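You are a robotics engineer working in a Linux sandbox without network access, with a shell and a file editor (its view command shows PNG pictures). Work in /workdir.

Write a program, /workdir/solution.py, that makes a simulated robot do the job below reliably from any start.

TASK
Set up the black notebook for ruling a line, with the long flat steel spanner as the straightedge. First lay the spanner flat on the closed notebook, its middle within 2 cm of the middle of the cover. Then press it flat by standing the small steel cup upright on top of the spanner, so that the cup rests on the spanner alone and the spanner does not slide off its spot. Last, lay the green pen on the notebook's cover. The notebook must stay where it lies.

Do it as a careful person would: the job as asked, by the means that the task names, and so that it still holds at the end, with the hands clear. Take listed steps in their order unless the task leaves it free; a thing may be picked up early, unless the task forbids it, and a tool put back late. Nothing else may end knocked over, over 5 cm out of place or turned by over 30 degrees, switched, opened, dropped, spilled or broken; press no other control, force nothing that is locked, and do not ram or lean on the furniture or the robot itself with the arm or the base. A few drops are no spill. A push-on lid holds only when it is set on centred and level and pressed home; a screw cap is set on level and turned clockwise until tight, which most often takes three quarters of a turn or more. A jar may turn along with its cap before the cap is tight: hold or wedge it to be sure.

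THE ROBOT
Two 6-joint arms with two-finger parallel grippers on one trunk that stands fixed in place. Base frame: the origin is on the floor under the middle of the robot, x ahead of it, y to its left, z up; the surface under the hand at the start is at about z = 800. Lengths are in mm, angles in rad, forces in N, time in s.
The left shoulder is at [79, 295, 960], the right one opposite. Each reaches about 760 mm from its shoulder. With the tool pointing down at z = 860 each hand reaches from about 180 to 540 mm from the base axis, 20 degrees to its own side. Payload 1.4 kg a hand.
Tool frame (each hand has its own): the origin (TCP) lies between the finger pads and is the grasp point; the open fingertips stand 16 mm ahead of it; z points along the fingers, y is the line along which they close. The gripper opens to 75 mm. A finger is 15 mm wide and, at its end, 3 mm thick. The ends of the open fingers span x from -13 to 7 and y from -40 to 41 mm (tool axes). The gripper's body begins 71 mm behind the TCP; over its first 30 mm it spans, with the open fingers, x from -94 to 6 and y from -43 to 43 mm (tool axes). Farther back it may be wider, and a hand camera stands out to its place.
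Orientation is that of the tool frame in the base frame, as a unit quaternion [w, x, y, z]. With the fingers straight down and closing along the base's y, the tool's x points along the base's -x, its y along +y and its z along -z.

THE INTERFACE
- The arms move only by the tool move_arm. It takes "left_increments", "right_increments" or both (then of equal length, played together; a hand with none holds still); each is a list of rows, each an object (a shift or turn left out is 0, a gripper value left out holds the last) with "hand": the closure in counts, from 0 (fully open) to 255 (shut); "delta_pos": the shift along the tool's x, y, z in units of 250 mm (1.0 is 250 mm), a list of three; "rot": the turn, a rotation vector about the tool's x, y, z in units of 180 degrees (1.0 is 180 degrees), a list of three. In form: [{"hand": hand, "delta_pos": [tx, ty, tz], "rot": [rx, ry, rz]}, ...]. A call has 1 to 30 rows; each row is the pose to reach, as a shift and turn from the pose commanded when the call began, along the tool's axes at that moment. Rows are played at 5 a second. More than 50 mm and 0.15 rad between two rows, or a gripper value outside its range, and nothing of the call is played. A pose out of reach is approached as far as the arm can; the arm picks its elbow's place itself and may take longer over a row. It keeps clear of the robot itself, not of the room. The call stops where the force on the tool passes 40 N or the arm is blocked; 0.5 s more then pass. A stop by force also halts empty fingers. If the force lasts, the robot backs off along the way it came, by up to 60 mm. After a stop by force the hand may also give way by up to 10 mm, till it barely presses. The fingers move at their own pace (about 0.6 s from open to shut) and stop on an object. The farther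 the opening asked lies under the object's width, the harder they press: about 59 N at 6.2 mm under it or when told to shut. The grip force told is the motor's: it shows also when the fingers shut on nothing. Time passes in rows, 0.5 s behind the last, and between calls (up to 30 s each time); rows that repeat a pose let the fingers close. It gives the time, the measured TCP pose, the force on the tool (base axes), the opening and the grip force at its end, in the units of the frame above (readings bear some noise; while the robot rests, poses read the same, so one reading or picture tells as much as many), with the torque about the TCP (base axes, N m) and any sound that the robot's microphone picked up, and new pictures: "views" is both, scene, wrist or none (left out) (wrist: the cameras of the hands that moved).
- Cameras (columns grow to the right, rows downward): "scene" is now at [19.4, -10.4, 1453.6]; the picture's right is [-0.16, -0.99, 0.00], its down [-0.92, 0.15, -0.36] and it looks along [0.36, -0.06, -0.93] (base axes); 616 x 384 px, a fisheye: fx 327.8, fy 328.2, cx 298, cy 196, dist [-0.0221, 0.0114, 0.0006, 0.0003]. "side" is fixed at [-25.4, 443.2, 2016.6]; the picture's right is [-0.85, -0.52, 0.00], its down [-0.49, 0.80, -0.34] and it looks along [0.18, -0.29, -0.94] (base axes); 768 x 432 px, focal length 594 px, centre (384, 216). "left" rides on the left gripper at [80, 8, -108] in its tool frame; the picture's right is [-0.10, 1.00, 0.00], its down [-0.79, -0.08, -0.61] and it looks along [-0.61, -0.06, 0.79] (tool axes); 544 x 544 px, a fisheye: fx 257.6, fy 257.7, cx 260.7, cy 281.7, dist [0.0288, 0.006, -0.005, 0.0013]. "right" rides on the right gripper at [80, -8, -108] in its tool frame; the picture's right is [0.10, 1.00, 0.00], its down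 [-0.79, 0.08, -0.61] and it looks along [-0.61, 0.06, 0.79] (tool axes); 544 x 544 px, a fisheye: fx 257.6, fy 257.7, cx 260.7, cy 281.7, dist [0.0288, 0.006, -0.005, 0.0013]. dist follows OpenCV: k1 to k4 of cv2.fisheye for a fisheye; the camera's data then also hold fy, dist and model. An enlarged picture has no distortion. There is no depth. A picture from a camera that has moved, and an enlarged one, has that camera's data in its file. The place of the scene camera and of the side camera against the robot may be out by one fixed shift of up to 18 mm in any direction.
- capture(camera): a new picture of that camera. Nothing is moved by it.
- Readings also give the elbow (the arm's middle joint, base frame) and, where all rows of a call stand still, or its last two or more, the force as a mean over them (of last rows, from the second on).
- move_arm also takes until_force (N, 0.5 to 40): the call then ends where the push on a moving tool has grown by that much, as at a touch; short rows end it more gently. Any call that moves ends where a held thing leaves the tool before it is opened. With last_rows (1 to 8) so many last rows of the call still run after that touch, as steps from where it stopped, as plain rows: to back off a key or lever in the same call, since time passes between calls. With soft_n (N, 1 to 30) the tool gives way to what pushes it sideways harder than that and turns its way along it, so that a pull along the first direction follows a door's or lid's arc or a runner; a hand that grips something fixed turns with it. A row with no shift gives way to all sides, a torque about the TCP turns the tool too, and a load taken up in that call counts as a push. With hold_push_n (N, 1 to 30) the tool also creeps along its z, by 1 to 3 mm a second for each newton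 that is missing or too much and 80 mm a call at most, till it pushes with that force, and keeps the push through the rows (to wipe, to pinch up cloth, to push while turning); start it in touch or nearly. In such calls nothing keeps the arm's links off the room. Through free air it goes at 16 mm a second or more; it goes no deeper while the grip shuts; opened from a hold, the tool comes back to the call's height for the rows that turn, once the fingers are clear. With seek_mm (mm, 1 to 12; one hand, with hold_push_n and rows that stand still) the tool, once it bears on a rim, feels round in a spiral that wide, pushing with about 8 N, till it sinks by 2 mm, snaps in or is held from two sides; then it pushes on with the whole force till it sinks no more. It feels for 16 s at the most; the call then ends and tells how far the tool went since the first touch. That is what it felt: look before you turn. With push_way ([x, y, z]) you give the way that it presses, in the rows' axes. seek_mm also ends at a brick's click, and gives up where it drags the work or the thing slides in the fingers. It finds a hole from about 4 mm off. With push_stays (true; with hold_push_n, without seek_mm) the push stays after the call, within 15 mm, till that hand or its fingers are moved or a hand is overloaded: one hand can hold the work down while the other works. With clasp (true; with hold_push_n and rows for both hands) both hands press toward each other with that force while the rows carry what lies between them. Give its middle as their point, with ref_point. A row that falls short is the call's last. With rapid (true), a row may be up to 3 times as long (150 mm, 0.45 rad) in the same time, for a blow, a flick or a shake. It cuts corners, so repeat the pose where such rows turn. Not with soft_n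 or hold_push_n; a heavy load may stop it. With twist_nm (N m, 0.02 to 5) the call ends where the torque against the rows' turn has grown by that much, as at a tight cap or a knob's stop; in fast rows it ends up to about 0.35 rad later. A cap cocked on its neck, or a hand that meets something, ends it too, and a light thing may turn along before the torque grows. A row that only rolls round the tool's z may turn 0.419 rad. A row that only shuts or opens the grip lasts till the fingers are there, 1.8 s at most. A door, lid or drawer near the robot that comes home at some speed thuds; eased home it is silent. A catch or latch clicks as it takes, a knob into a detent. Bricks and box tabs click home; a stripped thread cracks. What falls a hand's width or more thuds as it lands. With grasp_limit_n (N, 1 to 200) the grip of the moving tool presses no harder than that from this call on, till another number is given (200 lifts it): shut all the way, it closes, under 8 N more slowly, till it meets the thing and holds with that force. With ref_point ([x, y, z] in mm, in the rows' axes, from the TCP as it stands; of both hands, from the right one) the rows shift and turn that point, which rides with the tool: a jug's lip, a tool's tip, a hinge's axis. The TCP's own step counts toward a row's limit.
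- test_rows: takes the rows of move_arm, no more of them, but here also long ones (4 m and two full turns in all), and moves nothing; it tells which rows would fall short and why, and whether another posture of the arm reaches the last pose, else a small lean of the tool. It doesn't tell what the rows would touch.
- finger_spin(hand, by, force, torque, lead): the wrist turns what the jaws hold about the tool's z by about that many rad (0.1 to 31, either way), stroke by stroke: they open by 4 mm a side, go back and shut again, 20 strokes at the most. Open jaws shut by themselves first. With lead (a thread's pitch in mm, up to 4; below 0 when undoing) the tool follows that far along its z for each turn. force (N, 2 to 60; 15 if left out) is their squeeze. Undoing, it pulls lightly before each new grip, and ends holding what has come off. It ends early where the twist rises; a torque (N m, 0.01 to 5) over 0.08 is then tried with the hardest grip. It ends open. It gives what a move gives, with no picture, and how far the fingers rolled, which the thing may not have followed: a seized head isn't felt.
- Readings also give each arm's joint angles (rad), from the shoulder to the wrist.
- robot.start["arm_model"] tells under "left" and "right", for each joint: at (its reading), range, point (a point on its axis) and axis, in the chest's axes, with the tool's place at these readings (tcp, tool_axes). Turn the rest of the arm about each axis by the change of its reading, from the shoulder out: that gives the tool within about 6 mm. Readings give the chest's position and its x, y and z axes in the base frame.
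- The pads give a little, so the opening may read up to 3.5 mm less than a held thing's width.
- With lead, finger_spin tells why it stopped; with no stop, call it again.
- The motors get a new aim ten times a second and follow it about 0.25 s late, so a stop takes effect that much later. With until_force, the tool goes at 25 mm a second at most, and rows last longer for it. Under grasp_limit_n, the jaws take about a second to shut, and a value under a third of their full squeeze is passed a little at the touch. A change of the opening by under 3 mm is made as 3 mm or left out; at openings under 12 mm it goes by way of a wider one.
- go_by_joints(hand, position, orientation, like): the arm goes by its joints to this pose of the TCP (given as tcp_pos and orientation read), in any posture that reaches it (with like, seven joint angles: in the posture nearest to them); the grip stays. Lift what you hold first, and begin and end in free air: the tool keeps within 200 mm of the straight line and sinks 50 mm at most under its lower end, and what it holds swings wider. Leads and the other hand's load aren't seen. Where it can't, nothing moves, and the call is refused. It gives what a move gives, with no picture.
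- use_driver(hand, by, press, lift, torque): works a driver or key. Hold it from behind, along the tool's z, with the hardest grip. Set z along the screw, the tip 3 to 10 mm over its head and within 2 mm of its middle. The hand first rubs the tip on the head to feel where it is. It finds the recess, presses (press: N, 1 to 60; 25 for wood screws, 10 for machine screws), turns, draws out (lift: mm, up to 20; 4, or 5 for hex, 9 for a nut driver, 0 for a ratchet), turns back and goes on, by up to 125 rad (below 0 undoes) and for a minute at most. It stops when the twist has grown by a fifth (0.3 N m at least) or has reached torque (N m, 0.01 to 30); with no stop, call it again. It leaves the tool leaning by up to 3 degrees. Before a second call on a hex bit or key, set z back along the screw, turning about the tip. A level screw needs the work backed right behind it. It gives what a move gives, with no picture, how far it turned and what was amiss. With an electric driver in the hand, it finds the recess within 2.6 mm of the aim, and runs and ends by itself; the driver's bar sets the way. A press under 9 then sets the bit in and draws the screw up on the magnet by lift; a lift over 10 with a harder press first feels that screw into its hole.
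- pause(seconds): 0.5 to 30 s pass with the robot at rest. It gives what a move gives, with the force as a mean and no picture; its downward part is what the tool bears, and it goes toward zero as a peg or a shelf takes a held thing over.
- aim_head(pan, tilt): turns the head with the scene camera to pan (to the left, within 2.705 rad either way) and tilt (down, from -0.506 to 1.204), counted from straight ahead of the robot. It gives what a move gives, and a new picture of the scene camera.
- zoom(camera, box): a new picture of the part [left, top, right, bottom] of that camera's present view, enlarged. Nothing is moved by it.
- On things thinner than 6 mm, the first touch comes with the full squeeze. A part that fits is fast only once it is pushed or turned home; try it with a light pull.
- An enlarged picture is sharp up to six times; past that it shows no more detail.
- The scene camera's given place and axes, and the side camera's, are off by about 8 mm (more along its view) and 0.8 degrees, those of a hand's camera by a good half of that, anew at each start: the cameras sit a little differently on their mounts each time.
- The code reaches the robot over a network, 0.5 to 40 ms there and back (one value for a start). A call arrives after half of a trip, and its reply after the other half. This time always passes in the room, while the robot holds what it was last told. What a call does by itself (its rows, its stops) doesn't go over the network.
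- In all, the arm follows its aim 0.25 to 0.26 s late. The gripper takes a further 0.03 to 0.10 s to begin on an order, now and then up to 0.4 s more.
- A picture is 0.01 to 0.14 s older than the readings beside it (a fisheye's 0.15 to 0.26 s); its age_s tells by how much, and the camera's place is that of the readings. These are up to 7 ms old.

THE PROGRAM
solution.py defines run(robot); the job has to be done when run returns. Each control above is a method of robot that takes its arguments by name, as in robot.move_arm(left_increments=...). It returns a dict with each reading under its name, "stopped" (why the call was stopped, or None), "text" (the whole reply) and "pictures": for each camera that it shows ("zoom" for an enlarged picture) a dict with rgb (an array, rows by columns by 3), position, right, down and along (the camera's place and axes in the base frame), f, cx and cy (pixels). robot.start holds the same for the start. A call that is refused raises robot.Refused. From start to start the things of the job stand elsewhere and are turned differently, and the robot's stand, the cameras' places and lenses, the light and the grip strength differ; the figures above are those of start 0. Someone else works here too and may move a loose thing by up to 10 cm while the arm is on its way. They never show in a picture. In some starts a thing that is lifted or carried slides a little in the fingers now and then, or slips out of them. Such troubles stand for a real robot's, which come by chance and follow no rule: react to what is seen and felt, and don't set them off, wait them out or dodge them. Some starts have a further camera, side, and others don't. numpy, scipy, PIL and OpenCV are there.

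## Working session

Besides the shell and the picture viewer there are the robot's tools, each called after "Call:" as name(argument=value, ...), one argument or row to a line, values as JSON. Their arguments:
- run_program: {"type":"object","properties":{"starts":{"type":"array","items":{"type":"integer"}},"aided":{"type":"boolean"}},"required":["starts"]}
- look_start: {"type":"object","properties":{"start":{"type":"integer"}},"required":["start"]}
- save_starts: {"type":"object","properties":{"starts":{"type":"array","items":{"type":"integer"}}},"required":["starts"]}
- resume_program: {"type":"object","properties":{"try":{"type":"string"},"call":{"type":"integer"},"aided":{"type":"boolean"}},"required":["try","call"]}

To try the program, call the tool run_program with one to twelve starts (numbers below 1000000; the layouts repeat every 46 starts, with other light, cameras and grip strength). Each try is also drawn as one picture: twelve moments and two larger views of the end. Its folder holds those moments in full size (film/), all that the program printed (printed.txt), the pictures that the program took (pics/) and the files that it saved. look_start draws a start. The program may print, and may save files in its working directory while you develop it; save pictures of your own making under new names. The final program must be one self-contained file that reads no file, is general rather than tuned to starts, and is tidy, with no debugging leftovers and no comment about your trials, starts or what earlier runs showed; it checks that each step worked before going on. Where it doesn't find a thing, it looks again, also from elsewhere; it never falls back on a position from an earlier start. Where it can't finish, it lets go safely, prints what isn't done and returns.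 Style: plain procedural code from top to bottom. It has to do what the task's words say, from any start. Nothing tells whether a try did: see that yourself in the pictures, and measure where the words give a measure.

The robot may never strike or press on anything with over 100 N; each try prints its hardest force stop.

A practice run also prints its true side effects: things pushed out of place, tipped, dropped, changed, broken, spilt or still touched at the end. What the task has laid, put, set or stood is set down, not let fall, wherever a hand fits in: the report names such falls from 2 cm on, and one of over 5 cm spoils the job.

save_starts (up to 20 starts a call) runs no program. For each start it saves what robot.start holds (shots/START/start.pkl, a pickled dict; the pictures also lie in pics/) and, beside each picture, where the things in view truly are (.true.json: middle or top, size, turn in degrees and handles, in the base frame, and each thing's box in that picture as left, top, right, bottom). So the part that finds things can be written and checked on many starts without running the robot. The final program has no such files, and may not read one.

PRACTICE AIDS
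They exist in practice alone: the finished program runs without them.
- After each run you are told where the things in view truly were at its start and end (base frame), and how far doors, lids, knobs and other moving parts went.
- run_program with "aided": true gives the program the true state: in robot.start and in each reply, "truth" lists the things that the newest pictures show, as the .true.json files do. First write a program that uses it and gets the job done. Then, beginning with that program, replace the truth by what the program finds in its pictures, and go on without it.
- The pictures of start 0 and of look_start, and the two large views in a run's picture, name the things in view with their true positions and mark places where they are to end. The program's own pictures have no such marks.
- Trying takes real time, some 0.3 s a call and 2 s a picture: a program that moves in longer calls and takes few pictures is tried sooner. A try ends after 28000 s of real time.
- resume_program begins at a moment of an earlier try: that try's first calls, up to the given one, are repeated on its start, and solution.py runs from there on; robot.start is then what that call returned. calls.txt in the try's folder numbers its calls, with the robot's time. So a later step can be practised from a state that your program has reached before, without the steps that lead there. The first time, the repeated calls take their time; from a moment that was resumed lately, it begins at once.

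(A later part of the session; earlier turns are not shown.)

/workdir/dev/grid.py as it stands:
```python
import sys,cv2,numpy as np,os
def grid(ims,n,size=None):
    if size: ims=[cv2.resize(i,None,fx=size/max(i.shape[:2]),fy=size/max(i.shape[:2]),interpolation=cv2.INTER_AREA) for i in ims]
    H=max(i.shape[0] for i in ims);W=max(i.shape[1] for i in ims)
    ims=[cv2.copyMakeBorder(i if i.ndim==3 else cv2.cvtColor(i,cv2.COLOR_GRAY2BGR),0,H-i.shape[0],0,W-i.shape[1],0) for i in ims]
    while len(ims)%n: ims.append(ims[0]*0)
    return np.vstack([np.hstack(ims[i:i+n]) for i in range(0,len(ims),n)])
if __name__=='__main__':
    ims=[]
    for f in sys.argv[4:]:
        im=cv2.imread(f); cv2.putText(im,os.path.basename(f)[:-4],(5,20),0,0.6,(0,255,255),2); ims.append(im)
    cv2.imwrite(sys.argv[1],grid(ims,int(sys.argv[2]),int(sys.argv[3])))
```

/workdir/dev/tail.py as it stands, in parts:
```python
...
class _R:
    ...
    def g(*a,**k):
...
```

```bash
cd /workdir; sed -n 330,720p dev/main.py
```

```text
# ---------------------------------------------------------------- the arms

def forward(model, angles):
    """The tool's pose at these joint angles, and how it changes with each of them."""
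    chain, axes, points = np.eye(4), [], []
    for angle, joint in zip(angles, JOINTS):
        axis, point = np.array(model["axis"][joint]), np.array(model["point"][joint])
        axes.append(chain[:3, :3] @ axis)
        points.append(carried(chain, point))
        swing = turn(axis * (angle - model["at"][joint]))
        chain = chain @ frame(point - swing @ point, axes=swing)
    tool = chain @ frame(model["tcp"], axes=turn(turn_vector(np.array(model["tool_axes"]).T)))
    slope = np.r_[np.cross(axes, tool[:3, 3] - points).T, np.transpose(axes)]
    return frame(model["chest"]) @ tool, slope


def bearing_from_base(model, pose):
    offset = pose[:3, 3] - model["chest"] - model["point"][0]
    return np.arctan2(offset[1], offset[0])


def motor_angles(world, hand, pose):
    """The joint readings at which the tool truly has this pose, and how far they are from a limit."""
    model = world["model"][hand]
    bearing = bearing_from_base(model, pose)
    angles = np.array([-SIDE[hand] * bearing, 0.4, 1.6, 0.8, 1.57,
                       SIDE[hand] * wrap(yaw_of(pose) - bearing)])
    scale = np.array([1, 1, 1, 200, 200, 200])
    for _ in range(20):
        tool, slope = forward(model, angles)
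        miss, slope = gap(tool, pose) * scale, slope * scale[:, None]
        if abs(miss).max() < 0.5:
            break
        change = np.linalg.solve(slope.T @ slope + 100 * np.eye(6), slope.T @ miss)
        angles = angles + change / max(1, abs(change).max() / 0.4)
    angles = angles - joint_errors(world, hand)
    low, high = np.array(model["range"])[JOINTS].T
    low[2] += 0.3
    return angles, np.minimum(angles - low, high - angles).min() if abs(miss).max() < 0.5 else -1.0


def joint_errors(world, hand):
    return world["error"][SLOT[hand]].reshape(2, 6).sum(axis=0)


def correction(world, hand, angles):
    """Takes the tool's pose as read at these joint readings to its true pose."""
    model = world["model"][hand]
    return (forward(model, angles + joint_errors(world, hand))[0]
            @ np.linalg.inv(forward(model, angles)[0]))


def read_angles(world, hand):
    return np.array(world["reading"][hand + "_joint angles"])[JOINTS]


def read_pose(world, hand):
    w, x, y, z = world["reading"][hand + "_orientation"]
    sine = np.linalg.norm([x, y, z])
    axes = turn(2 * np.arctan2(sine, w) * np.array([x, y, z]) / sine)
    return frame(world["reading"][hand + "_tcp_pos"], axes=axes)


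def tool_pose(world, hand):
    return correction(world, hand, read_angles(world, hand)) @ read_pose(world, hand)


def opening_of(world, hand):
    return world["reading"][hand + "_gripper_width"]


# ---------------------------------------------------------------- the filter

def restart(world, part, spread):
    """Drop what the filter knows of one part of its state."""
    world["error"][part] = 0
    world["cov"][part, :] = 0
    world["cov"][:, part] = 0
    world["cov"][part, part] = np.diag(np.square(spread))


def camera_link(world, view, pose):
    """How each error in the state displaces a thing at this pose, as the view shows it."""
    link = np.zeros((6, len(world["error"])))
    camera = view["camera"]
    if camera == "head":
        link[:, SLOT[camera]] = -lever(pose[:3, 3] - view["pose"][:3, 3])
    else:
        tool, slope = forward(world["model"][camera], read_angles(world, camera))
        link[:, SLOT[camera]] = -np.tile(lever(pose[:3, 3] - tool[:3, 3]) @ slope, 2)
    return link


def placed_view(world, view):
    """The view with its camera where the filter now takes it to be."""
    camera = view["camera"]
    if camera == "head":
        return dict(view, pose=nudge(view["pose"], world["error"][SLOT[camera]]))
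    return dict(view, pose=tool_pose(world, camera) @ world["mount"][camera])


def seen_from(world, name, other):
    return np.linalg.inv(world["pose"][other]) @ world["pose"][name]


def resting(world, name, pose):
    """The pose put level on whatever is under it, and the spread of such a guess."""
    level, play = TABLE, np.array([0.7, 0.01, 0.01])
    if name != "notebook" and "notebook" in world["pose"]:
        place = np.linalg.solve(world["pose"]["notebook"], pose[:, 3])
        beyond = (abs(place[:2]) - COVER).max()
        if beyond < 0:
            level += REST["notebook"]
            level += REST["spanner"] + SHANK_TOP if name == "cup" else 0
        if beyond < 0.7 * RADIUS[name]:
            play = np.array([2.5, 0.1, 0.1] if name == "cup" else [2.0, 0.04, 0.04])
    yaw = 0.0 if name == "cup" else yaw_of(pose)
    return frame([*pose[:2, 3], level + REST[name]], yaw), np.r_[30, 30, play, 0.3]


def expect(world, name, pose):
    world["pose"][name], spread = resting(world, name, pose)
    restart(world, SLOT[name], spread)


def body_points(name, pose):
    """Points that span a thing."""
    if name == "cup":
        return carried(pose, np.r_[arc([0, 0, 0], 23)[::4], arc([0, 0, 40], 24)[::4]])
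    half = {"notebook": (80, 105), "spanner": (87, 11), "pen": (71, 6)}[name]
    x, y = (np.linspace(-size, size, 2 + int(size / 5)) for size in half)
    return carried(pose, np.stack(np.meshgrid(x, y, [-REST[name], TOP[name]]), -1).reshape(-1, 3))


def uncovered(world, view, name):
    """The view, placed, without the things that may hide this one."""
    bodies = [body_points(other, pose) for other, pose in world["pose"].items()
              if name != "cup" and other not in (name, "notebook")]
    if view["camera"] in world["held"]:
        held, grip = world["held"][view["camera"]]
        bodies.append(body_points(held, tool_pose(world, view["camera"]) @ grip))
    return blanked(placed_view(world, view), bodies)


def fit_from(world, view, name, seed):
    """Fit a thing from this seed, free to lie anywhere near it. Also gives its resting pose."""
    centre, spread = resting(world, name, seed)
    ray = seed[:3, 3] - view["pose"][:3, 3]
    centre[:2, 3] += ray[:2] * (centre[2, 3] - seed[2, 3]) / ray[2]
    link = camera_link(world, view, centre)
    cov = 4 * link @ world["cov"] @ link.T + np.diag(spread ** 2)
    return *polish(view, OUTLINE[name], seed, centre, cov, COARSE), centre


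def take_in(world, view, name, fit):
    """Bring a fit into the filter. A thing that is not where it was is entered anew."""
    pose, fit_cov, _, centre = fit
    link = camera_link(world, view, pose)
    link[:, SLOT[name]] = np.eye(6)
    change = gap(world["pose"][name], pose) if name in world["pose"] else np.full(6, 1e3)
    if change @ np.linalg.solve(link @ world["cov"] @ link.T + fit_cov, change) > 25:
        expect(world, name, centre)
    known, cov = world["pose"][name], link @ world["cov"] @ link.T
    pose, fit_cov, _ = polish(view, OUTLINE[name], pose, known, cov, FINE)
    gain = world["cov"] @ link.T @ np.linalg.inv(cov)
    world["error"] += gain @ gap(known, pose)
    world["cov"] -= gain @ (cov - fit_cov) @ gain.T
    for thing in world["pose"]:
        world["pose"][thing] = nudge(world["pose"][thing], world["error"][SLOT[thing]])
        world["error"][SLOT[thing]] = 0


def around(pose, reach):
    return np.r_[pose[:2, 3] - reach, pose[:2, 3] + reach]


def sight(world, view, name, reach):
    """Find a thing in a view, up to `reach` from where it is thought to be. True if it is there."""
    view, guess = uncovered(world, view, name), world["pose"][name]
    expected = best = fit_from(world, view, name, guess)
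    for shift in (0, 13, -13, 26, -26, 39) if reach else ():
        seeds = likely_places(view, name, guess[2, 3] + shift, around(guess, reach), 2)
        seeds += [seed @ frame([0, 0, 0], np.pi) for seed in seeds if name != "cup"]
        best = max([best] + [fit_from(world, view, name, seed) for seed in seeds],
                   key=lambda fit: fit[2] + 0.04 * (fit is expected))
        if best[2] >= SURE:
            break
    if best[2] < (FOUND[name] if reach else SURE):
        return False
    take_in(world, view, name, best)
    return True


def find_mount(world, hand, picture):
    """Fit the fingers' outline to learn how the camera truly sits on the hand."""
    view = make_view(picture)
    view["pose"] = np.linalg.inv(read_pose(world, hand)) @ view["pose"]
    edges = finger_outline(opening_of(world, hand))
    root = lever(-view["pose"][:3, 3]) * [3.5, 3.5, 3.5, 0.006, 0.006, 0.006]
    starts = np.mgrid[-8:9:4, -8:9:4, -4:5:8].reshape(3, -1).T @ view["pose"][:3, :3].T
    fingers, _, share = max((polish(view, lambda eye: edges, frame(start), np.eye(4), root @ root.T,
                                    COARSE[2:]) for start in starts), key=lambda fit: fit[2])
    if share > world["mount_share"].get(hand, -1):
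        world["mount"][hand] = np.linalg.inv(fingers) @ view["pose"]
        world["mount_share"][hand] = share


def hand_view(world, hand, picture):
    """A hand camera's picture in tool axes, without the gripper and the lens's rim."""
    view = dict(make_view(picture), pose=world["mount"][hand], camera=hand)
    rows, columns = np.indices(view["layers"].shape[:2])
    view["layers"][np.hypot(columns - view["centre"][0], rows - view["centre"][1]) > 280] = np.nan
    view["layers"][rows > project(view, np.array([TIP[0], 0, -55]))[1]] = np.nan
    return blanked(view, [finger_corners(opening_of(world, hand), side) for side in (1, -1)])


def new_world(start):
    world = {"reading": start, "error": np.zeros(54), "cov": np.eye(54), "pose": {}, "held": {},
             "done": [], "mount": {}, "mount_share": {}, "looked_at": {},
             "model": {hand: dict(start["arm_model"][hand], chest=np.array(start["chest position"]))
                       for hand in HANDS}}
    restart(world, SLOT["head"], HEAD_ERROR)
    for hand in HANDS:
        restart(world, SLOT[hand], np.r_[JOINT_ERROR, JOINT_PLAY])
        find_mount(world, hand, start["pictures"][hand])
        world["looked_at"][hand] = read_angles(world, hand)
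    return world


def find_grip(world, view):
    """Fit the held thing, which may have slid or swung between the fingers. True if it is there."""
    name, grip = world["held"][view["camera"]]
    root = (lever(grip[:3, 3] - PINCH) @ linalg.block_diag(grip[:3, :3], grip[:3, :3])
            * [6, 1.0, 2.5, 0.02, 0.08, 0.02])
    fits = [polish(view, OUTLINE[name], grip, grip, root @ root.T, COARSE[2:])]
    for slide, sink, swing in np.mgrid[-2:3, -1:1, -2:3:2].reshape(3, -1).T:
        start = nudge(grip, root @ [slide, 0, 2 * sink, 0, swing, 0])
        fits.append(polish(view, OUTLINE[name], start, grip, root @ root.T, COARSE[1:]))
    pose, _, share = max(fits, key=lambda fit: fit[2] + 0.04 * (fit is fits[0]))
    if share >= GRIPPED:
        world["held"][view["camera"]] = name, pose
    return share >= GRIPPED


# ---------------------------------------------------------------- room to move

def cells_of(points):
    return np.rint((points[..., :2] - WORK_AREA[:2]) / CELL).astype(np.int32)


def value_at(grid, points):
    cells = np.clip(cells_of(points), 0, np.array(grid.shape) - 1)
    return grid[cells[..., 0], cells[..., 1]]


def map_table(world, view):
    """Mark where the table is bare, and where something stands that is no part of the job."""
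    view = placed_view(world, view)
    pixels = project(view, level_grid(WORK_AREA, TABLE))
    flat = cv2.GaussianBlur(sample(view, pixels), (0, 0), 1.0)
    rough = ~(np.sqrt(np.square(np.gradient(flat, axis=(0, 1))).sum(axis=(0, 3))) < 0.045)
    bodies = [body_points(name, pose) for name, pose in world["pose"].items()]
    known = np.isnan(sample(blanked(view, bodies, 5), pixels)[..., 0]) & np.isfinite(flat[..., 0])
    patches, _ = ndimage.label(~ndimage.binary_dilation(rough | known, iterations=2))
    smooth = (np.bincount(patches.ravel())[patches] > 2500) & (patches > 0)
    beside = patches[ndimage.binary_dilation(known, iterations=6) & smooth]
    front = np.argmax((patches == np.bincount(beside, minlength=1).argmax()).sum(axis=1) > 40)
    world["bare"] = smooth
    world["clutter"] = ndimage.binary_opening(
        ~ndimage.binary_dilation(smooth | known, iterations=2), iterations=4, border_value=1)
    world["bare"][:front], world["clutter"][:front + 15] = False, False


def height_map(world, without=None):
    heights = np.where(world["clutter"], TABLE + CLUTTER_HEIGHT, TABLE)
    for name, pose in world["pose"].items():
        if name != without:
            hull = cv2.convexHull(cells_of(body_points(name, pose))[:, ::-1].copy())
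            top = cv2.fillConvexPoly(np.zeros_like(heights), hull, pose[2, 3] + TOP[name])
            heights = np.maximum(heights, top)
    return ndimage.maximum_filter(heights, 7)


def hand_points(world, hand, opening):
    """Points on the fingers, the gripper's body and the camera, in tool axes."""
    body = np.mgrid[-94:7:20, -43:44:21.5, -71:-70].reshape(3, -1).T
    camera = world["mount"][hand][:3, 3] + np.mgrid[-20:21:20, -20:21:20, 15:16].reshape(3, -1).T
    return np.r_[finger_corners(opening, 1), finger_corners(opening, -1), body, camera]


def headroom(heights, points):
    return (points[..., 2] - value_at(heights, points)).min()


def height_doubt(world, hand, pose):
    slope = np.tile(forward(world["model"][hand], motor_angles(world, hand, pose)[0])[1][2], 2)
    return np.sqrt(slope @ world["cov"][SLOT[hand], SLOT[hand]] @ slope)


# ---------------------------------------------------------------- planning

def hand_on(name, seat, lean):
    """The tool's pose when it holds a thing that lies at `seat`, heading along the seat's x."""
    axes = turn([0, -lean, 0]) @ np.diag([-1.0, 1.0, -1.0])
    place = -axes @ PINCH
    place[2] = TIP_HEIGHT[name] - REST[name] - (axes @ TIP)[2]
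    return frame(seat[:3, 3], yaw_of(seat)) @ frame(place, axes=axes)


def grasp_seats(name):
    """The ways to take a thing, in its own frame."""
    return [frame([0, 0, 0], yaw) for yaw in np.arange(0, 2 * np.pi, np.pi / (9 if name == "cup" else 1))]


def home_seats(world, name):
    """The seats for a thing, in the frame of the thing that it goes on.

    The spanner lies a little off the middle, away from the arms, to leave the hand room for the pen.
    """
    if name == "cup":
        return [frame([0, 0, SHANK_TOP], yaw) for yaw in (0, np.pi)]
    if name == "spanner":
        shoulder = np.r_[world["model"]["left"]["point"][0], 1]
        spots = [(-8 * np.sign(np.linalg.solve(world["pose"]["notebook"], shoulder)[0]), 0)]
    else:
        side = -np.sign(seen_from(world, "spanner", "notebook")[0, 3])
        spots = [(52 * side, along) for along in (-25, 25)]
    return [frame([*spot, REST[name]], yaw) for spot in spots for yaw in (np.pi / 2, -np.pi / 2)]


def seat_cost(world, hand, name, heights, seat, lean):
    """How awkward a seat is for a hand; infinite if it is out of reach."""
    pose = hand_on(name, seat, lean)
    margin = min(motor_angles(world, hand, raised(pose, height))[1] for height in (0, 60))
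    if margin < 0.06:
        return np.inf
    points = carried(pose, hand_points(world, hand, RELEASE[name]))
    room = headroom(heights, points[points[:, 2] > TABLE + 25])
    return max(0, 0.35 - margin) + np.clip((6 - room) / 20, 0, 1)


def cheapest_move(world, hand, name, heights, sources, targets):
    """The least awkward way for one hand between two sets of seats: cost, lean, source, target."""
    best = (np.inf, 0, 0, 0)
    for lean in np.arange(0.15, MOST_LEAN[name] + 0.01, 0.1):
        if lean < best[0]:
            costs = [[seat_cost(world, hand, name, heights, seat, lean) for seat in seats]
                     for seats in (sources, targets)]
            best = min(best, (lean + sum(map(min, costs)), lean, *map(np.argmin, costs)))
    return best


def free_seats(world, name, count):
    """Seats on the bare table that are handy for both arms, the handiest first."""
    room = ndimage.distance_transform_edt(np.pad(world["bare"], 1))[1:-1, 1:-1] * CELL
    ranked = []
    for x, y, yaw in np.mgrid[240:560:20, -200:160:20, -1.2:1.3:0.4].reshape(3, -1).T:
        seat = frame([x, y, TABLE + REST[name]], yaw)
        ends = value_at(room, carried(seat, np.outer(np.linspace(-1, 1, 9), [RADIUS[name], 0, 0])))
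        clear = min(ends.min(), ends[4] - 12)
        if clear > 16:
            reach = max(np.linalg.norm(seat[:2, 3] - model["point"][0][:2])
                        for model in world["model"].values())
            ranked.append((max(reach, 460) + 25 * abs(yaw) - 3 * min(clear, 45), x, y, yaw))
    return [frame([x, y, TABLE + REST[name]], yaw) for _, x, y, yaw in sorted(ranked)[:count]]


def plan_move(world, name, aside=False):
    """The next move of a thing: to its home, or to a free spot where the other hand can take it.

    Gives the hand, its lean, the seat at the thing, and the seat to go to with the thing under it.
    """
    heights = height_map(world, without=name)
    grasps = grasp_seats(name)
    sources = [world["pose"][name] @ seat for seat in grasps]
    base, homes = GOES_ON[name], home_seats(world, name)
    targets = [world["pose"][base] @ seat for seat in homes]
    plans = []
    for hand in () if aside else HANDS:
        cost, lean, source, target = cheapest_move(world, hand, name, heights, sources, targets)
        plans.append((cost, hand, lean, grasps[source], homes[target], base))
    for spot in free_seats(world, name, 40):
        if plans and min(plan[0] for plan in plans) < 1.0:
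            break
        for hand, other in (HANDS, HANDS[::-1]):
            onward = 0 if aside else cheapest_move(world, other, name, heights, [spot], targets)[0]
            if onward < np.inf:
                cost, lean, source, _ = cheapest_move(world, hand, name, heights, sources, [spot])
                plans.append((0.5 + max(cost, onward), hand, lean, grasps[source], spot, None))
```

```bash
cd /workdir; sed -n 720,1046p dev/main.py; cat dev/tail.py dev/build.sh dev/show.py
```

```text
                plans.append((0.5 + max(cost, onward), hand, lean, grasps[source], spot, None))
    cost, *plan = min(plans, key=lambda plan: plan[0], default=[np.inf])
    if cost == np.inf:
        raise RuntimeError(f"no hand can take the {name} where it has to go")
    return plan


# ---------------------------------------------------------------- moving

def play(robot, world, hand, poses, opening=None, **options):
    """One call that leads the tool through these poses, given as they would read."""
    now, rows = read_pose(world, hand), []
    for pose in poses:
        step = np.linalg.solve(now, pose)
        rows.append({"delta_pos": (step[:3, 3] / 250).tolist(),
                     "rot": (turn_vector(step[:3, :3]) / np.pi).tolist()})
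        if opening is not None:
            rows[-1]["hand"] = round(255 * (1 - opening / 75))
    reply = world["reading"] = robot.move_arm(**{hand + "_increments": rows}, **options)
    if hand in world["held"] and opening_of(world, hand) < WIDTH[world["held"][hand][0]] - 6:
        raise RuntimeError(f"the {world['held'].pop(hand)[0]} slipped out of the fingers")
    if reply["stopped"]:
        raise RuntimeError(f"the {hand} arm was stopped: {reply['stopped']}")
    return reply


def set_fingers(robot, world, hand, opening, **options):
    play(robot, world, hand, [read_pose(world, hand)] * 2, opening, **options)


def way_between(world, hand, start, end, pace):
    """Poses along a straight line, turning the way that keeps the wrist inside its range."""
    bearings = [bearing_from_base(world["model"][hand], pose) for pose in (start, end)]
    spin = np.diff([bearing + wrap(yaw_of(pose) - bearing)
                    for bearing, pose in zip(bearings, (start, end))])[0]
    lean = turn_vector(turn([0, 0, -spin]) @ end[:3, :3] @ start[:3, :3].T)
    shift = end[:3, 3] - start[:3, 3]
    count = 1 + int(max(np.linalg.norm(shift) / pace,
                        np.hypot(spin, np.linalg.norm(lean)) / (pace / 300)))
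    return [frame(start[:3, 3] + part * shift, part * spin, turn(part * lean) @ start[:3, :3])
            for part in np.arange(1, count + 1) / count]


def go(robot, world, hand, goal, tolerance=5.0):
    """Take the tool straight to a true pose, making up for what friction leaves."""
    end = np.linalg.solve(correction(world, hand, motor_angles(world, hand, goal)[0]), goal)
    for _ in range(4):
        way = way_between(world, hand, read_pose(world, hand), end, 20 if hand in world["held"] else 32)
        for first in range(0, len(way), 24):
            play(robot, world, hand, way[first:first + 24])
        miss = gap(read_pose(world, hand), end)
        if np.linalg.norm(miss * [1, 1, 0.6, 100, 100, 100]) < tolerance:
            break


def travel(robot, world, hand, goal, tolerance=5.0):
    """Go to a pose, no higher on the way than is needed to clear what stands there."""
    start = tool_pose(world, hand)
    if np.linalg.norm(gap(start, goal)[:2]) > 15:
        points = hand_points(world, hand, opening_of(world, hand))
        if hand in world["held"]:
            points = np.r_[points, body_points(*world["held"][hand])]
        heights = height_map(world)
        level = 15 + 2 * height_doubt(world, hand, goal) + max(
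            pose[2, 3] - headroom(heights, carried(pose, points))
            for pose in way_between(world, hand, start, goal, 10))
        for pose in (start, goal):
            if pose[2, 3] < level - 4:
                go(robot, world, hand, raised(pose, level - pose[2, 3]), 6)
    go(robot, world, hand, goal, tolerance)


def lower(robot, world, hand, goal, floor):
    """Sink in small steps, steering for `goal`, to `floor` above it. True if a touch came first.

    A touch shows as the tool lagging ever more behind its steps; that push is taken off again.
    """
    lag = 0.0
    for _ in range(60):
        before = tool_pose(world, hand)
        height = before[2, 3] - goal[2, 3]
        if height < floor + 1.5:
            return False
        near = height < 8 and lag > 1.5
        step = gap(before, goal) * (0 if near else 0.7)
        step[2] = -3.0
        shift_tool(robot, world, hand, step)
        lag = max(0, lag + 2.6 - (before[2, 3] - tool_pose(world, hand)[2, 3]))
        if lag > (6.5 if near else 16):
            shift_tool(robot, world, hand, np.r_[0, 0, lag, 0, 0, 0])
            return True
    raise RuntimeError(f"the {hand} arm does not come down")


def shift_tool(robot, world, hand, change):
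    tool = tool_pose(world, hand)
    play(robot, world, hand, [read_pose(world, hand) @ np.linalg.solve(tool, nudge(tool, change))])


def rise(robot, world, hand, pose, height):
    """Go straight up from a pose, slowly at first so that the fingers keep their line."""
    for _ in range(12):
        step = gap(tool_pose(world, hand), pose)
        if step[2] < -14:
            break
        shift_tool(robot, world, hand, np.r_[0.7 * step[:2], 6, 0.7 * step[3:]])
    go(robot, world, hand, raised(pose, height))


def park(robot, world, hand):
    """Take a hand out to its side, clear of the work and of the head camera's view."""
    goal = frame([250, 480 * SIDE[hand], 1000], 0.3 * SIDE[hand], np.diag([-1.0, 1.0, -1.0]))
    if np.linalg.norm(gap(tool_pose(world, hand), goal)[:3]) > 60:
        (travel if "clutter" in world else go)(robot, world, hand, goal, 25)


# ---------------------------------------------------------------- looking

def hand_picture(robot, world, hand):
    """A view from a hand at rest. The farther its joints have gone, the less is known of them."""
    picture = play(robot, world, hand, [read_pose(world, hand)], views="wrist")["pictures"][hand]
    if hand not in world["held"] and world["mount_share"][hand] < SURE:
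        find_mount(world, hand, picture)
    lasting = slice(SLOT[hand].start, SLOT[hand].start + 6)
    gone = np.linalg.norm(read_angles(world, hand) - world["looked_at"][hand])
    world["cov"][lasting, lasting] += np.eye(6) * 0.008 ** 2 * gone
    world["looked_at"][hand] = read_angles(world, hand)
    restart(world, slice(lasting.stop, SLOT[hand].stop), JOINT_PLAY)
    return hand_view(world, hand, picture)


def look(robot, world, hand, name):
    """Find one thing with a hand's camera, along with what the hand holds and what else is near."""
    view = hand_picture(robot, world, hand)
    if hand in world["held"] and not find_grip(world, view):
        raise RuntimeError(f"the {world['held'][hand][0]} is not seen between the fingers")
    if name is not None and not sight(world, view, name, 130):
        raise RuntimeError(f"the {name} is not seen from the {hand} hand")
    for other, pose in list(world["pose"].items()):
        if other != name and np.linalg.norm(gap(tool_pose(world, hand), pose)[:3]) < 300:
            sight(world, view, other, 0)


def enlarged(robot, world, points):
    """An enlarged view from the head that takes in these points."""
    pixels = project(placed_view(world, world["head_view"]), points)
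    size = np.array(world["head_view"]["layers"].shape[1::-1])
    low = np.clip(pixels.min(axis=0), 0, size - 40)
    box = np.r_[low, np.clip(pixels.max(axis=0), low + 40, size)].astype(int).tolist()
    return dict(make_view(robot.zoom(camera="scene", box=box)["pictures"]["zoom"]), camera="head")


def search(world, view, name, closer_view):
    """Look for a thing where it was last seen, then wherever a view shows something like it."""
    if name in world["pose"] and sight(world, closer_view(world["pose"][name]), name, 40):
        return True
    for guess in likely_places(uncovered(world, view, name), name, TABLE + REST[name], WORK_AREA, 3):
        expect(world, name, guess)
        if sight(world, closer_view(guess), name, 40):
            return True
    del world["pose"][name]
    return False


def survey(robot, world):
    """With the hands parked, find all things from the head; seek the missing ones with the hands."""
    def close_up(pose):
        return enlarged(robot, world, arc(pose[:3, 3], max(RADIUS[name], 70) + 45))

    for hand in HANDS:
        park(robot, world, hand)
    if "head_view" not in world:
        picture = robot.aim_head(pan=0.0, tilt=1.05)["pictures"]["scene"]
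        world["head_view"] = dict(make_view(picture), camera="head")
    view = enlarged(robot, world, level_grid(WORK_AREA, TABLE)[::20, ::20].reshape(-1, 3))
    for name in ("notebook", "cup", "spanner", "pen"):
        search(world, view, name, close_up)
    map_table(world, view)
    for hand in HANDS:
        missing = [name for name in THINGS if name not in world["pose"]]
        if missing:
            travel(robot, world, hand, hand_on("pen", frame([400, 120 * SIDE[hand], 950]), 0.3))
            view = hand_picture(robot, world, hand)
            for name in missing:
                search(world, view, name, lambda pose: view)
            park(robot, world, hand)


# ---------------------------------------------------------------- picking up and setting down

def hover(robot, world, hand, base, goal, height):
    """Hold the tool over goal(), following the thing `base` till it shows in the same place twice."""
    for _ in range(5):
        if motor_angles(world, hand, goal())[1] < -0.05:
            raise RuntimeError(f"the {hand} arm does not reach far enough")
        travel(robot, world, hand, raised(goal(), height), 3)
        look(robot, world, hand, base)
        miss = gap(tool_pose(world, hand), raised(goal(), height))
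        if np.linalg.norm(miss * [1, 1, 0.5, 80, 80, 80]) < 6:
            return
    raise RuntimeError(f"the {hand} hand does not come to rest over its goal")


def pick_up(robot, world, hand, name, seat, lean):
    def goal():
        return hand_on(name, world["pose"][name] @ seat, lean)

    planned = goal()
    bearing = bearing_from_base(world["model"][hand], planned)
    set_fingers(robot, world, hand, 75)
    travel(robot, world, hand, frame([-45 * np.cos(bearing), -45 * np.sin(bearing), 125]) @ planned, 10)
    look(robot, world, hand, name)
    set_fingers(robot, world, hand, OPENING[name])
    hover(robot, world, hand, name, goal, 42 if name == "cup" else 26)
    if np.linalg.norm(gap(planned, goal())[:2]) > 40:
        raise RuntimeError(f"the {name} has been moved")
    lower(robot, world, hand, goal(), 0 if name == "cup" else -15)
    look(robot, world, hand, name)
    miss = goal()[:3, :3].T @ gap(tool_pose(world, hand), goal())[:3]
    if (abs(miss) > [10, 8, 9]).any():
        raise RuntimeError(f"the {name} is not between the fingers")
    set_fingers(robot, world, hand, 0, grasp_limit_n=GRIP_FORCE)
    play(robot, world, hand, [read_pose(world, hand)] * 3)
    if abs(opening_of(world, hand) - WIDTH[name]) > 5.5:
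        raise RuntimeError(f"the fingers did not close on the {name}")

    tool, pose = tool_pose(world, hand), world["pose"].pop(name)
    world["taken_from"] = pose @ seat
    grip = np.linalg.solve(tool, pose @ seat if name == "cup" else pose)
    across, up = np.array([0, np.sign(grip[1, 1]), 0]), grip[:3, 2] * [1, 0, 1]
    up /= np.linalg.norm(up)
    world["held"][hand] = name, frame(grip[:3, 3] * [1, 0, 1], axes=np.c_[np.cross(across, up), across, up])
    rise(robot, world, hand, tool, 25)
    look(robot, world, hand, None)


def set_down(robot, world, hand, seat, base):
    """Set the held thing on a seat, given in the frame of the thing `base`, or on the table."""
    name = world["held"][hand][0]

    def goal():
        place, grip = world["pose"].get(base, np.eye(4)) @ seat, world["held"][hand][1]
        return frame(place[:3, 3], yaw_of(place) + np.pi * (grip[1, 1] < 0)) @ np.linalg.inv(grip)

    hover(robot, world, hand, base, goal, 26 + (0 if base else 2 * height_doubt(world, hand, goal())))
    for _ in range(4):
        for floor in (14, 6) if base == "spanner" else ():
            lower(robot, world, hand, goal(), floor)
            look(robot, world, hand, base)
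        touched = lower(robot, world, hand, goal(), -25)
        look(robot, world, hand, base)
        pose = tool_pose(world, hand) @ world["held"][hand][1]
        miss = np.linalg.solve(world["pose"].get(base, np.eye(4)) @ seat, pose[:, 3])
        if touched and (abs(miss[:3]) < ([10, 2, 6] if base == "spanner" else [8, 6, 12] if base else 30)).all():
            break
        rise(robot, world, hand, tool_pose(world, hand), 26)
    else:
        raise RuntimeError(f"the {name} does not come to rest on its spot")
    release(robot, world, hand)


def release(robot, world, hand):
    name, grip = world["held"].pop(hand)
    tool = tool_pose(world, hand)
    set_fingers(robot, world, hand, opening_of(world, hand) + 7)
    set_fingers(robot, world, hand, RELEASE[name])
    expect(world, name, tool @ grip)
    rise(robot, world, hand, tool, 55)


def get_clear(robot, world, hand):
    """After a mishap: put back what the hand holds, open it and lift it off the work."""
    try:
        if hand in world["held"]:
            set_down(robot, world, hand, world["taken_from"], None)
    except (RuntimeError, robot.Refused) as trouble:
        print(trouble)
    try:
        if hand in world["held"]:
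            lower(robot, world, hand, frame([0, 0, -150]) @ tool_pose(world, hand), 0)
            release(robot, world, hand)
        elif tool_pose(world, hand)[2, 3] < TABLE + 90:
            set_fingers(robot, world, hand, min(75, max(opening_of(world, hand) + 14, 30)))
            rise(robot, world, hand, tool_pose(world, hand), 55)
    except (RuntimeError, robot.Refused) as trouble:
        print(trouble)


# ---------------------------------------------------------------- the job

def in_place(world, name):
    base = GOES_ON[name]
    if name not in world["pose"] or base not in world["pose"]:
        return False
    pose = seen_from(world, name, base)
    tilt = np.arccos(min(world["pose"][name][2, 2], 1))
    if name == "cup":
        return abs(pose[0, 3]) < 35 and abs(pose[1, 3]) < 7 and tilt < 0.1
    ends = carried(pose, np.outer([-1, 1], [RADIUS[name] - 10, 0, 0]))[:, :2]
    return (abs(ends) < COVER).all() and (name == "pen" or np.linalg.norm(pose[:2, 3]) < 17)


def run(robot):
    world = new_world(robot.start)
    for attempt in range(ATTEMPTS + 1):
        try:
            survey(robot, world)
            while not all(in_place(world, name) for name in world["done"]):
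                print(f"the {world['done'].pop()} has to be done again")
            if len(world["done"]) == len(STEPS) or attempt == ATTEMPTS:
                break
            name = STEPS[len(world["done"])]
            if name not in world["pose"] or "notebook" not in world["pose"]:
                raise RuntimeError(f"the {name} or the notebook is not found")
            in_the_way = name == "spanner" and in_place(world, "cup")
            name = "cup" if in_the_way else name
            hand, lean, grasp, seat, base = plan_move(world, name, aside=in_the_way)
            pick_up(robot, world, hand, name, grasp, lean)
            set_down(robot, world, hand, seat, base)
            if base:
                world["done"].append(name)
        except (RuntimeError, robot.Refused) as trouble:
            print(trouble)
            for hand in HANDS:
                get_clear(robot, world, hand)
    left_over = STEPS[len(world["done"]):]
    print("Not put in place: " + ", ".join(left_over) if left_over else "The job is done.")


# ================================================================ development only
import pickle as _pk, sys as _sys, traceback as _tb
_NM={'notebook':'log book','spanner':'spanner','cup':'steel sample cup','pen':'pen'}
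_OFF={'notebook':[-3.5,0,-4.5],'cup':[0,0,20.],'spanner':[0,1.3,0],'pen':[0,0,0]}
_G={'n':0,'world':None,'log':[],'truth':{},'depth':0,'shots':[]}
_out=open('trace.txt','w')
np.set_printoptions(suppress=True,linewidth=200,precision=1)
def _p(*a): print('  '*_G['depth']+'#%d'%_G['n'],*a,file=_out,flush=True)
_D=np.array([1,1,1,57.3,57.3,57.3])
class _R:
    def __init__(s,r): s.r=r; s.start=r.start; s.Refused=r.Refused
    def __getattr__(s,k):
        def f(**a):
            r=getattr(s.r,k)(**a); _G['n']+=1
            if r.get('truth'): _G['truth']={t['name']:t for t in r['truth']}
            if r.get('pictures'): _G['rgb']=list(r['pictures'].values())[-1]['rgb']; _G['pics']=_G.get('pics',0)+1
            if r.get('stopped') or r.get('sound') or 'heard' in r.get('text','') or 'sound' in r.get('text',''): _p('!!',r.get('stopped'),[l for l in r['text'].split('\n') if not l.startswith(('left_','right_','chest','head'))])
            return r
        return f
def _wrap(name,before=None,after=None):
    f=globals()[name]
    def g(*a,**k):
        if before: _p(name,before(*a,**k))
        _G['depth']+=bool(before)
        try: r=f(*a,**k)
        except RuntimeError as e:
            if not getattr(e,'told',0): _p('RAISE',e); e.told=1
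            raise
        finally: _G['depth']-=bool(before)
        if after:
            t=after(r,*a,**k)
            if t: _p(name,'->',t)
        return r
    globals()[name]=g
def _shot(view,name,pose,tag):
    e=posed_outline(view,OUTLINE[name],pose); _,_,st,seen=nearest_edges(view,e,2)
    _G['shots'].append((_G['n'],tag,project(view,e[:,:3]).astype(np.float32),np.where(seen,st,-1).astype(np.float32)))
def _terr(w,n):
    t=_G['truth'].get(_NM[n])
    if not t or n not in w['pose']: return ''
    p=w['pose'][n]
    return 'err%s truth%s yaw %s tilt %s'%(carried(p,np.array(_OFF[n]))-t['centre'],t['centre'],t.get('yaw'),t.get('tilt'))
def _take(r,w,v,n,fit):
    _G['share']=fit[2]; _shot(v,n,fit[0],'%s %.2f'%(n,fit[2]))
def _sight(r,w,v,n,reach):
    if not r and reach: _shot(uncovered(w,v,n),n,w['pose'][n],n+' MISS')
    if r or reach: return '%s %s %s %s %s'%(v['camera'],n,'%.2f'%_G['share'] if r else 'MISS',gap(np.eye(4),w['pose'][n]@frame([0,0,0],-yaw_of(w['pose'][n])))[:5]*_D[:5],_terr(w,n))
def _grip(r,w,v):
    n,g=w['held'][v['camera']]; sh=polish(v,OUTLINE[n],g,g,np.eye(6)*1e-9,(2,))[2]; _shot(v,n,g,'grip %.2f'%sh)
    t=_G['truth'].get(_NM[n]); P=tool_pose(w,v['camera'])@g
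    return '%s %.2f pos%s up%s w %.1f %s'%(r,sh,g[:3,3],g[:3,2]*57.3,opening_of(w,v['camera']),'err%s truth%s tilt %s'%(carried(P,np.array(_OFF[n]))-t['centre'],t['centre'],t.get('tilt')) if t else '')
def _st(w,h,goal): return 'miss%s F%s t=%s'%(gap(goal,tool_pose(w,h))*_D,np.array(w['reading'][h+'_wrist_force']),w['reading']['time'])
_wrap('take_in',after=_take); _wrap('sight',after=_sight); _wrap('find_grip',after=_grip)
_wrap('find_mount',after=lambda r,w,h,p:'%s %.2f %s'%(h,w['mount_share'][h],w['mount'][h][:3,3]))
_wrap('survey',lambda r,w:'t=%s'%w['reading']['time'])
_wrap('plan_move',after=lambda r,w,n,aside=False:'%s %s lean %.2f grasp yaw %.2f seat %s %.2f on %s'%(n,r[0],r[1],yaw_of(w['pose'][n]@r[2]),r[3][:3,3],yaw_of(r[3]),r[4]))
_wrap('pick_up',lambda r,w,h,n,*a:n); _wrap('set_down',lambda r,w,h,s,b:b); _wrap('release',lambda r,w,h:h); _wrap('get_clear',lambda r,w,h:h)
_wrap('go',after=lambda res,r,w,h,g,*a:'%s %s %s'%(h,g[:3,3],_st(w,h,g)))
_wrap('lower',after=lambda res,r,w,h,g,fl:'%s floor %s %s'%(res,fl,_st(w,h,g)))
_wrap('shift_tool',after=lambda res,r,w,h,c:'. %s at %s F%s'%(c[:3],tool_pose(w,h)[:3,3],np.array(w['reading'][h+'_wrist_force'])))
_wrap('set_fingers',after=lambda res,r,w,h,o,**k:'%.0f: %s %sN'%(o,opening_of(w,h),w['reading'][h+'_finger_force']))
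_wrap('in_place',after=lambda res,w,n:'%s %s %s'%(n,res,n in w['pose'] and GOES_ON[n] in w['pose'] and seen_from(w,n,GOES_ON[n])[:3,3]))
_wrap('look',after=lambda res,r,w,h,n:h in w['held'] and n and 'held rel %s'%((np.linalg.inv(w['pose'][n])@tool_pose(w,h)@w['held'][h][1])[:3,2:].T*[[57.3],[1]]).ravel())
_run=run
def run(robot):
    try: _run(_R(robot))
    finally:
        _pk.dump(_G['shots'],open('shots.pkl','wb')); _p('END pictures',_G.get('pics'))
cd /workdir/dev; cat main.py tail.py > ../solution.py
import sys,pickle,glob,cv2,numpy as np
sys.path.insert(0,'/workdir/dev')
from grid import grid
d=glob.glob('/workdir/runs/*'+sys.argv[1])[-1] if not sys.argv[1].startswith('/') else sys.argv[1]
S=pickle.load(open(d+'/shots.pkl','rb')); ims=[]
for n in map(int,sys.argv[2:]):
    f=glob.glob(d+'/pics/%03d_*.png'%(n+1))[0]; im=cv2.imread(f); im=(255*(im/255.)**.7).astype(np.uint8)
    k=1.3; im=cv2.resize(im,None,fx=k,fy=k,interpolation=cv2.INTER_CUBIC); y=20
    for m,tag,uv,st in S:
        if m==n:
            for p,s in zip((uv+.5)*k-.5,st):
                if abs(p).max()<9999: cv2.circle(im,(int(round(p[0])),int(round(p[1]))),1,(255,128,0) if s<0 else (0,255,255) if s>3.5 else (0,0,255),-1)
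            cv2.putText(im,'%d %s'%(n,tag),(5,y),0,.55,(0,255,255),1); y+=18
    ims.append(im if 'zoom' in f else im[:520])
cv2.imwrite('/workdir/dev/g.png',grid(ims,min(len(ims),3) if len(ims)!=4 else 2))
```

```bash
cd /workdir; ls runs/008_start5; ls runs/008_start5/pics | head -60; head -80 runs/008_start5/calls.txt | cut -c1-160; cat runs/008_start5/printed.txt
```

```text
calls.txt
film
film.png
pics
printed.txt
shots.pkl
solution.py
trace.txt
000_left.json
000_left.png
000_right.json
000_right.png
000_scene.json
000_scene.png
000_side.json
000_side.png
004_scene.json
004_scene.png
005_zoom.json
005_zoom.png
006_zoom.json
006_zoom.png
007_zoom.json
007_zoom.png
008_zoom.json
008_zoom.png
009_zoom.json
009_zoom.png
013_left.json
013_left.png
017_left.json
017_left.png
033_left.json
033_left.png
044_left.json
044_left.png
050_left.json
050_left.png
056_left.json
056_left.png
067_zoom.json
067_zoom.png
068_zoom.json
068_zoom.png
069_zoom.json
069_zoom.png
070_zoom.json
070_zoom.png
071_zoom.json
071_zoom.png
075_left.json
075_left.png
079_left.json
079_left.png
089_zoom.json
089_zoom.png
090_zoom.json
090_zoom.png
091_zoom.json
091_zoom.png
093_zoom.json
093_zoom.png
094_zoom.json
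094_zoom.png
098_left.json
098_left.png
102_left.json
102_left.png
1 3.2 s move_arm
2 6.0 s move_arm
3 7.2 s aim_head
4 7.3 s zoom
5 8.0 s zoom
6 8.2 s zoom
7 8.6 s zoom
8 9.0 s zoom
9 10.2 s move_arm
10 13.9 s move_arm
11 14.7 s move_arm
12 16.0 s move_arm
13 17.3 s move_arm
14 18.0 s move_arm
15 18.8 s move_arm
16 19.7 s move_arm
17 20.4 s move_arm
18 21.1 s move_arm
19 21.9 s move_arm
20 22.6 s move_arm
21 23.3 s move_arm
22 24.1 s move_arm
23 24.9 s move_arm
24 25.6 s move_arm
25 26.3 s move_arm
26 27.1 s move_arm
27 27.8 s move_arm
28 28.5 s move_arm
29 29.2 s move_arm
30 31.1 s move_arm
31 32.3 s move_arm
32 33.0 s move_arm
33 33.7 s move_arm
34 34.5 s move_arm
35 35.2 s move_arm
36 35.9 s move_arm
37 36.8 s move_arm
38 37.6 s move_arm
39 38.7 s move_arm
40 43.5 s move_arm
41 44.4 s move_arm
42 45.1 s move_arm
43 45.9 s move_arm
44 52.4 s move_arm
45 57.7 s move_arm
46 58.5 s move_arm
47 59.2 s move_arm
48 60.8 s move_arm
49 61.9 s move_arm
50 62.6 s move_arm
51 63.4 s move_arm
52 64.1 s move_arm
53 64.8 s move_arm
54 65.7 s move_arm
55 68.9 s move_arm
56 68.9 s zoom
57 69.0 s zoom
58 69.2 s zoom
59 69.6 s zoom
60 69.7 s zoom
61 71.1 s move_arm
62 75.1 s move_arm
63 75.8 s move_arm
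64 77.7 s move_arm
65 79.0 s move_arm
66 79.8 s move_arm
67 80.5 s move_arm
68 82.7 s move_arm
69 83.4 s move_arm
70 84.1 s move_arm
71 84.8 s move_arm
72 85.6 s move_arm
73 86.5 s move_arm
74 90.4 s move_arm
75 90.5 s zoom
76 90.5 s zoom
77 90.8 s zoom
78 90.9 s zoom
79 91.0 s zoom
80 92.5 s move_arm
the spanner slipped out of the fingers
the spanner is not seen from the left hand
the left hand does not come to rest over its goal
the spanner slipped out of the fingers
row 1 steps farther than a row can; nothing moved
the left hand does not come to rest over its goal
the pen is not seen between the fingers
The job is done.
```

```bash
cd /workdir; python - <<'E'
import cv2,numpy as np
a=[cv2.imread('runs/008_start5/pics/%s_left.png'%n) for n in ('075','079')]
cv2.imwrite('dev/g.png',np.hstack(a))
E
sed -n '/#56 /,/#76 /p' runs/008_start5/trace.txt | grep -v 'shift_tool' | cut -c1-200 | head -30
```

```text
(no output)
```

View /workdir/dev/g.png

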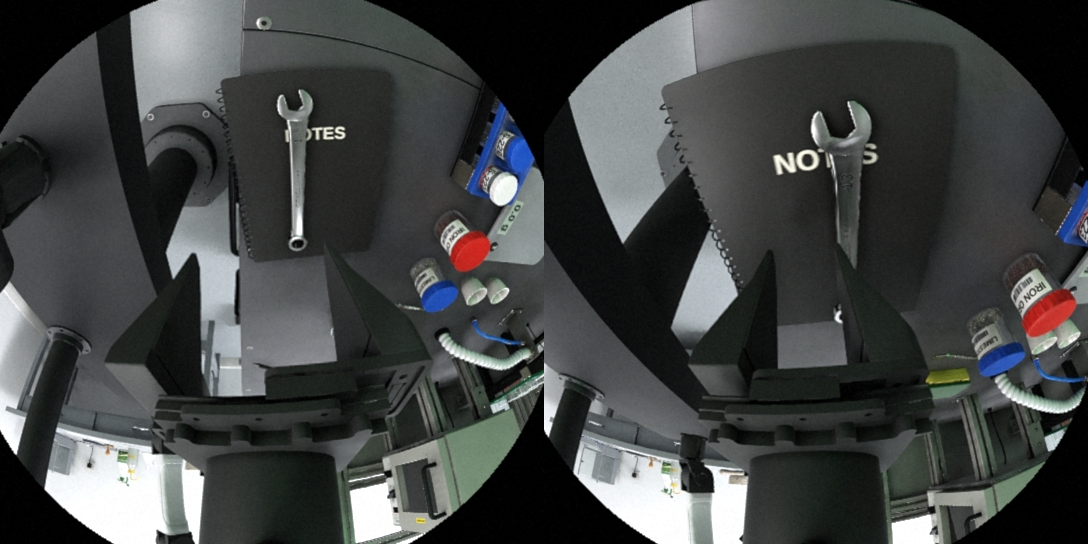

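```bash
cd /workdir; grep -v 'shift_tool' runs/008_start5/trace.txt | cut -c1-190 | awk '{print}' | sed -n '1,75p' | grep -v ' go ->'
```

```text
#0 find_mount -> left 0.97 [  78.5    7.6 -110.9]
#0 find_mount -> right 0.86 [  77.5  -12.6 -102.5]
#0 survey t=0.0
  #5 sight -> head notebook 0.90 [322.9 255.2 811.    0.1   0.2] err[-12.5   1.6   0.5] truth[332.0, 253.0, 806.0] yaw 10.0 tilt 0
  #6 sight -> head cup 0.91 [416.   26.  800.    0.1   0.1] err[-11.   1.  -0.] truth[427.0, 25.0, 820.0] yaw 2.0 tilt 0
  #7 sight -> head spanner 0.97 [349.3 -31.7 803.6   0.    0.2] err[-8.7  0.6 -0.4] truth[358.0, -31.0, 804.0] yaw 0.0 tilt 1
  #8 sight -> head pen 1.00 [ 334.7 -204.3  805.3    0.     0.1] err[-7.3 -2.3  0.3] truth[342.0, -202.0, 805.0] yaw 144.0 tilt 0
#8 in_place -> cup False [67.9 57.1 -3.4]
#8 plan_move -> spanner left lean 0.15 grasp yaw -0.00 seat [8.  0.  3.7] -1.57 on notebook
#8 pick_up spanner
  #9 set_fingers -> 75: 74.9 0.1N
  #11 sight -> left spanner 0.96 [349.  -39.2 803.6   0.    0.2] err[-9.  -6.9 -0.4] truth[358.0, -31.0, 804.0] yaw 0.0 tilt 1
  #11 sight -> left notebook 0.83 [318.3 249.5 811.   -0.1   0.1] err[-17.2  -4.1   0.5] truth[332.0, 253.0, 806.0] yaw 10.0 tilt 0
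  #11 sight -> left cup 0.97 [411.9  23.4 800.1  -0.    0. ] err[-15.1  -1.6   0.1] truth[427.0, 25.0, 820.0] yaw 2.0 tilt 0
  #11 sight -> left pen 0.97 [ 330.9 -206.8  805.2    0.     0. ] err[-11.1  -4.8   0.2] truth[342.0, -202.0, 805.0] yaw 144.0 tilt 0
  #12 set_fingers -> 36: 36.0 0.0N
  #15 sight -> left spanner 1.00 [343.5 -34.  803.6   0.    0.2] err[-14.5  -1.7  -0.4] truth[358.0, -31.0, 804.0] yaw 0.0 tilt 1
  #15 sight -> left pen 0.95 [ 330.3 -206.2  805.3    0.     0. ] err[-11.7  -4.2   0.3] truth[342.0, -202.0, 805.0] yaw 144.0 tilt 0
  #28 lower -> True floor -15 miss[-1.1 -0.1  0.8  0.1  0.2  0.1] F[-3.1  3.9  1.2] t=28.5
  #29 sight -> left spanner 1.00 [343.  -33.4 803.5   0.1   0.2] err[-15.   -1.1  -0.5] truth[358.0, -31.0, 804.0] yaw 0.0 tilt 1
  #29 sight -> left pen 0.92 [ 329.5 -205.7  805.3    0.     0. ] err[-12.5  -3.7   0.3] truth[342.0, -202.0, 805.0] yaw 144.0 tilt 0
  #30 set_fingers -> 0: 12.5 38.1N
  #38 find_grip -> True 1.00 pos[ 1.6  0.1 14.3] up[ -8.1  -0.  -56.7] w 12.5 err[-14.7  -0.9   0.9] truth[357.0, -32.0, 827.0] tilt 1
  #38 sight -> left cup 0.85 [410.2  24.3 800.1  -0.1   0. ] err[-16.8  -0.7   0.1] truth[427.0, 25.0, 820.0] yaw 2.0 tilt 0
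  #38 sight -> left pen 0.93 [ 329.4 -205.7  805.3    0.     0. ] err[-12.6  -3.7   0.3] truth[342.0, -202.0, 805.0] yaw 144.0 tilt 0
#38 set_down notebook
  #43 find_grip -> True 1.00 pos[ 1.7 -0.  14.1] up[ -8.3  -0.1 -56.7] w 12.5 err[-12.9   2.1  -1.2] truth[336.0, 251.0, 842.0] tilt 0
  #43 sight -> left notebook 0.72 [319.1 256.6 811.    0.    0. ] err[-9.5  4.3  0.5] truth[332.0, 253.0, 806.0] yaw 10.0 tilt 0
  #43 look -> held rel [ 0.3 -0.  57.3 -4.3  4.6 31.4]
  #47 find_grip -> True 1.00 pos[ 1.7 -0.1 13.9] up[ -8.5  -0.1 -56.7] w 12.5 err[-10.    2.1   0.2] truth[319.0, 253.0, 841.0] tilt 1
  #47 sight -> left notebook 0.85 [331.9 254.3 811.    0.    0. ] err[-3.5  0.6  0.5] truth[332.0, 253.0, 806.0] yaw 10.0 tilt 0
  #47 look -> held rel [ -0.3   0.4  57.3 -18.6   4.   32.8]
  #48 !! stopped in row 3 (left hand): the held thing left the tool; the commanded pose is now the measured one ['time: 60.8', "left joints allow a turn about the tool's z of: [4.014, -0.175
  #48 RAISE the spanner slipped out of the fingers
#48 get_clear left
  #49 set_fingers -> 30: 30.0 0.1N
#54 get_clear right
#54 survey t=65.7
  #57 sight -> head notebook 0.92 [321.4 256.2 810.8  -0.    0. ] err[-14.    2.6   0.3] truth[332.0, 253.0, 806.0] yaw 10.0 tilt 0
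  #58 sight -> head cup 0.94 [415.4  28.7 800.1  -0.    0. ] err[-11.5   3.7   0.1] truth[427.0, 25.0, 820.0] yaw 2.0 tilt 0
  #59 sight -> head spanner 1.00 [305.1 256.3 814.6   0.5   0.9] err[-13.2   3.1  -2.4] truth[317.0, 253.0, 817.0] yaw 98.0 tilt 1
  #60 sight -> head pen 0.97 [ 334.1 -201.1  805.3    0.     0. ] err[-7.9  0.9  0.3] truth[342.0, -202.0, 805.0] yaw 144.0 tilt 0
#60 in_place -> cup False [-241.1  -77.5  -10.8]
#60 plan_move -> spanner left lean 0.15 grasp yaw -1.43 seat [8.  0.  3.7] -1.57 on notebook
#60 pick_up spanner
  #61 set_fingers -> 75: 74.6 0.0N
  #63 sight -> left spanner 1.00 [304.9 256.6 815.    0.3   0.8] err[-13.4   3.4  -2. ] truth[317.0, 253.0, 817.0] yaw 98.0 tilt 1
  #64 set_fingers -> 36: 35.6 0.1N
  #67 sight -> left spanner MISS [304.9 256.6 815.    0.3   0.8] err[-42.4  10.4  -2. ] truth[346.0, 246.0, 817.0] yaw 98.0 tilt 1
  #67 RAISE the spanner is not seen from the left hand
#67 get_clear left
  #68 set_fingers -> 50: 49.5 0.0N
#73 get_clear right
#73 survey t=86.5
  #76 sight -> head notebook 0.89 [321.7 256.7 810.8  -0.1   0. ] err[-13.8   3.1   0.3] truth[332.0, 253.0, 806.0] yaw 10.0 tilt 0
  #77 sight -> head cup 0.93 [415.6  29.1 800.1  -0.    0.1] err[-11.4   4.2   0.1] truth[427.0, 25.0, 820.0] yaw 2.0 tilt 0
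  #78 sight -> head spanner 1.00 [334.6 249.9 814.6   0.2   1. ] err[-12.7   3.7  -2.4] truth[346.0, 246.0, 817.0] yaw 98.0 tilt 1
  #79 sight -> head pen 1.00 [ 334.1 -200.7  805.2    0.     0. ] err[-7.9  1.3  0.2] truth[342.0, -202.0, 805.0] yaw 144.0 tilt 0
#79 in_place -> cup False [-230.3  -48.4  -12.3]
```

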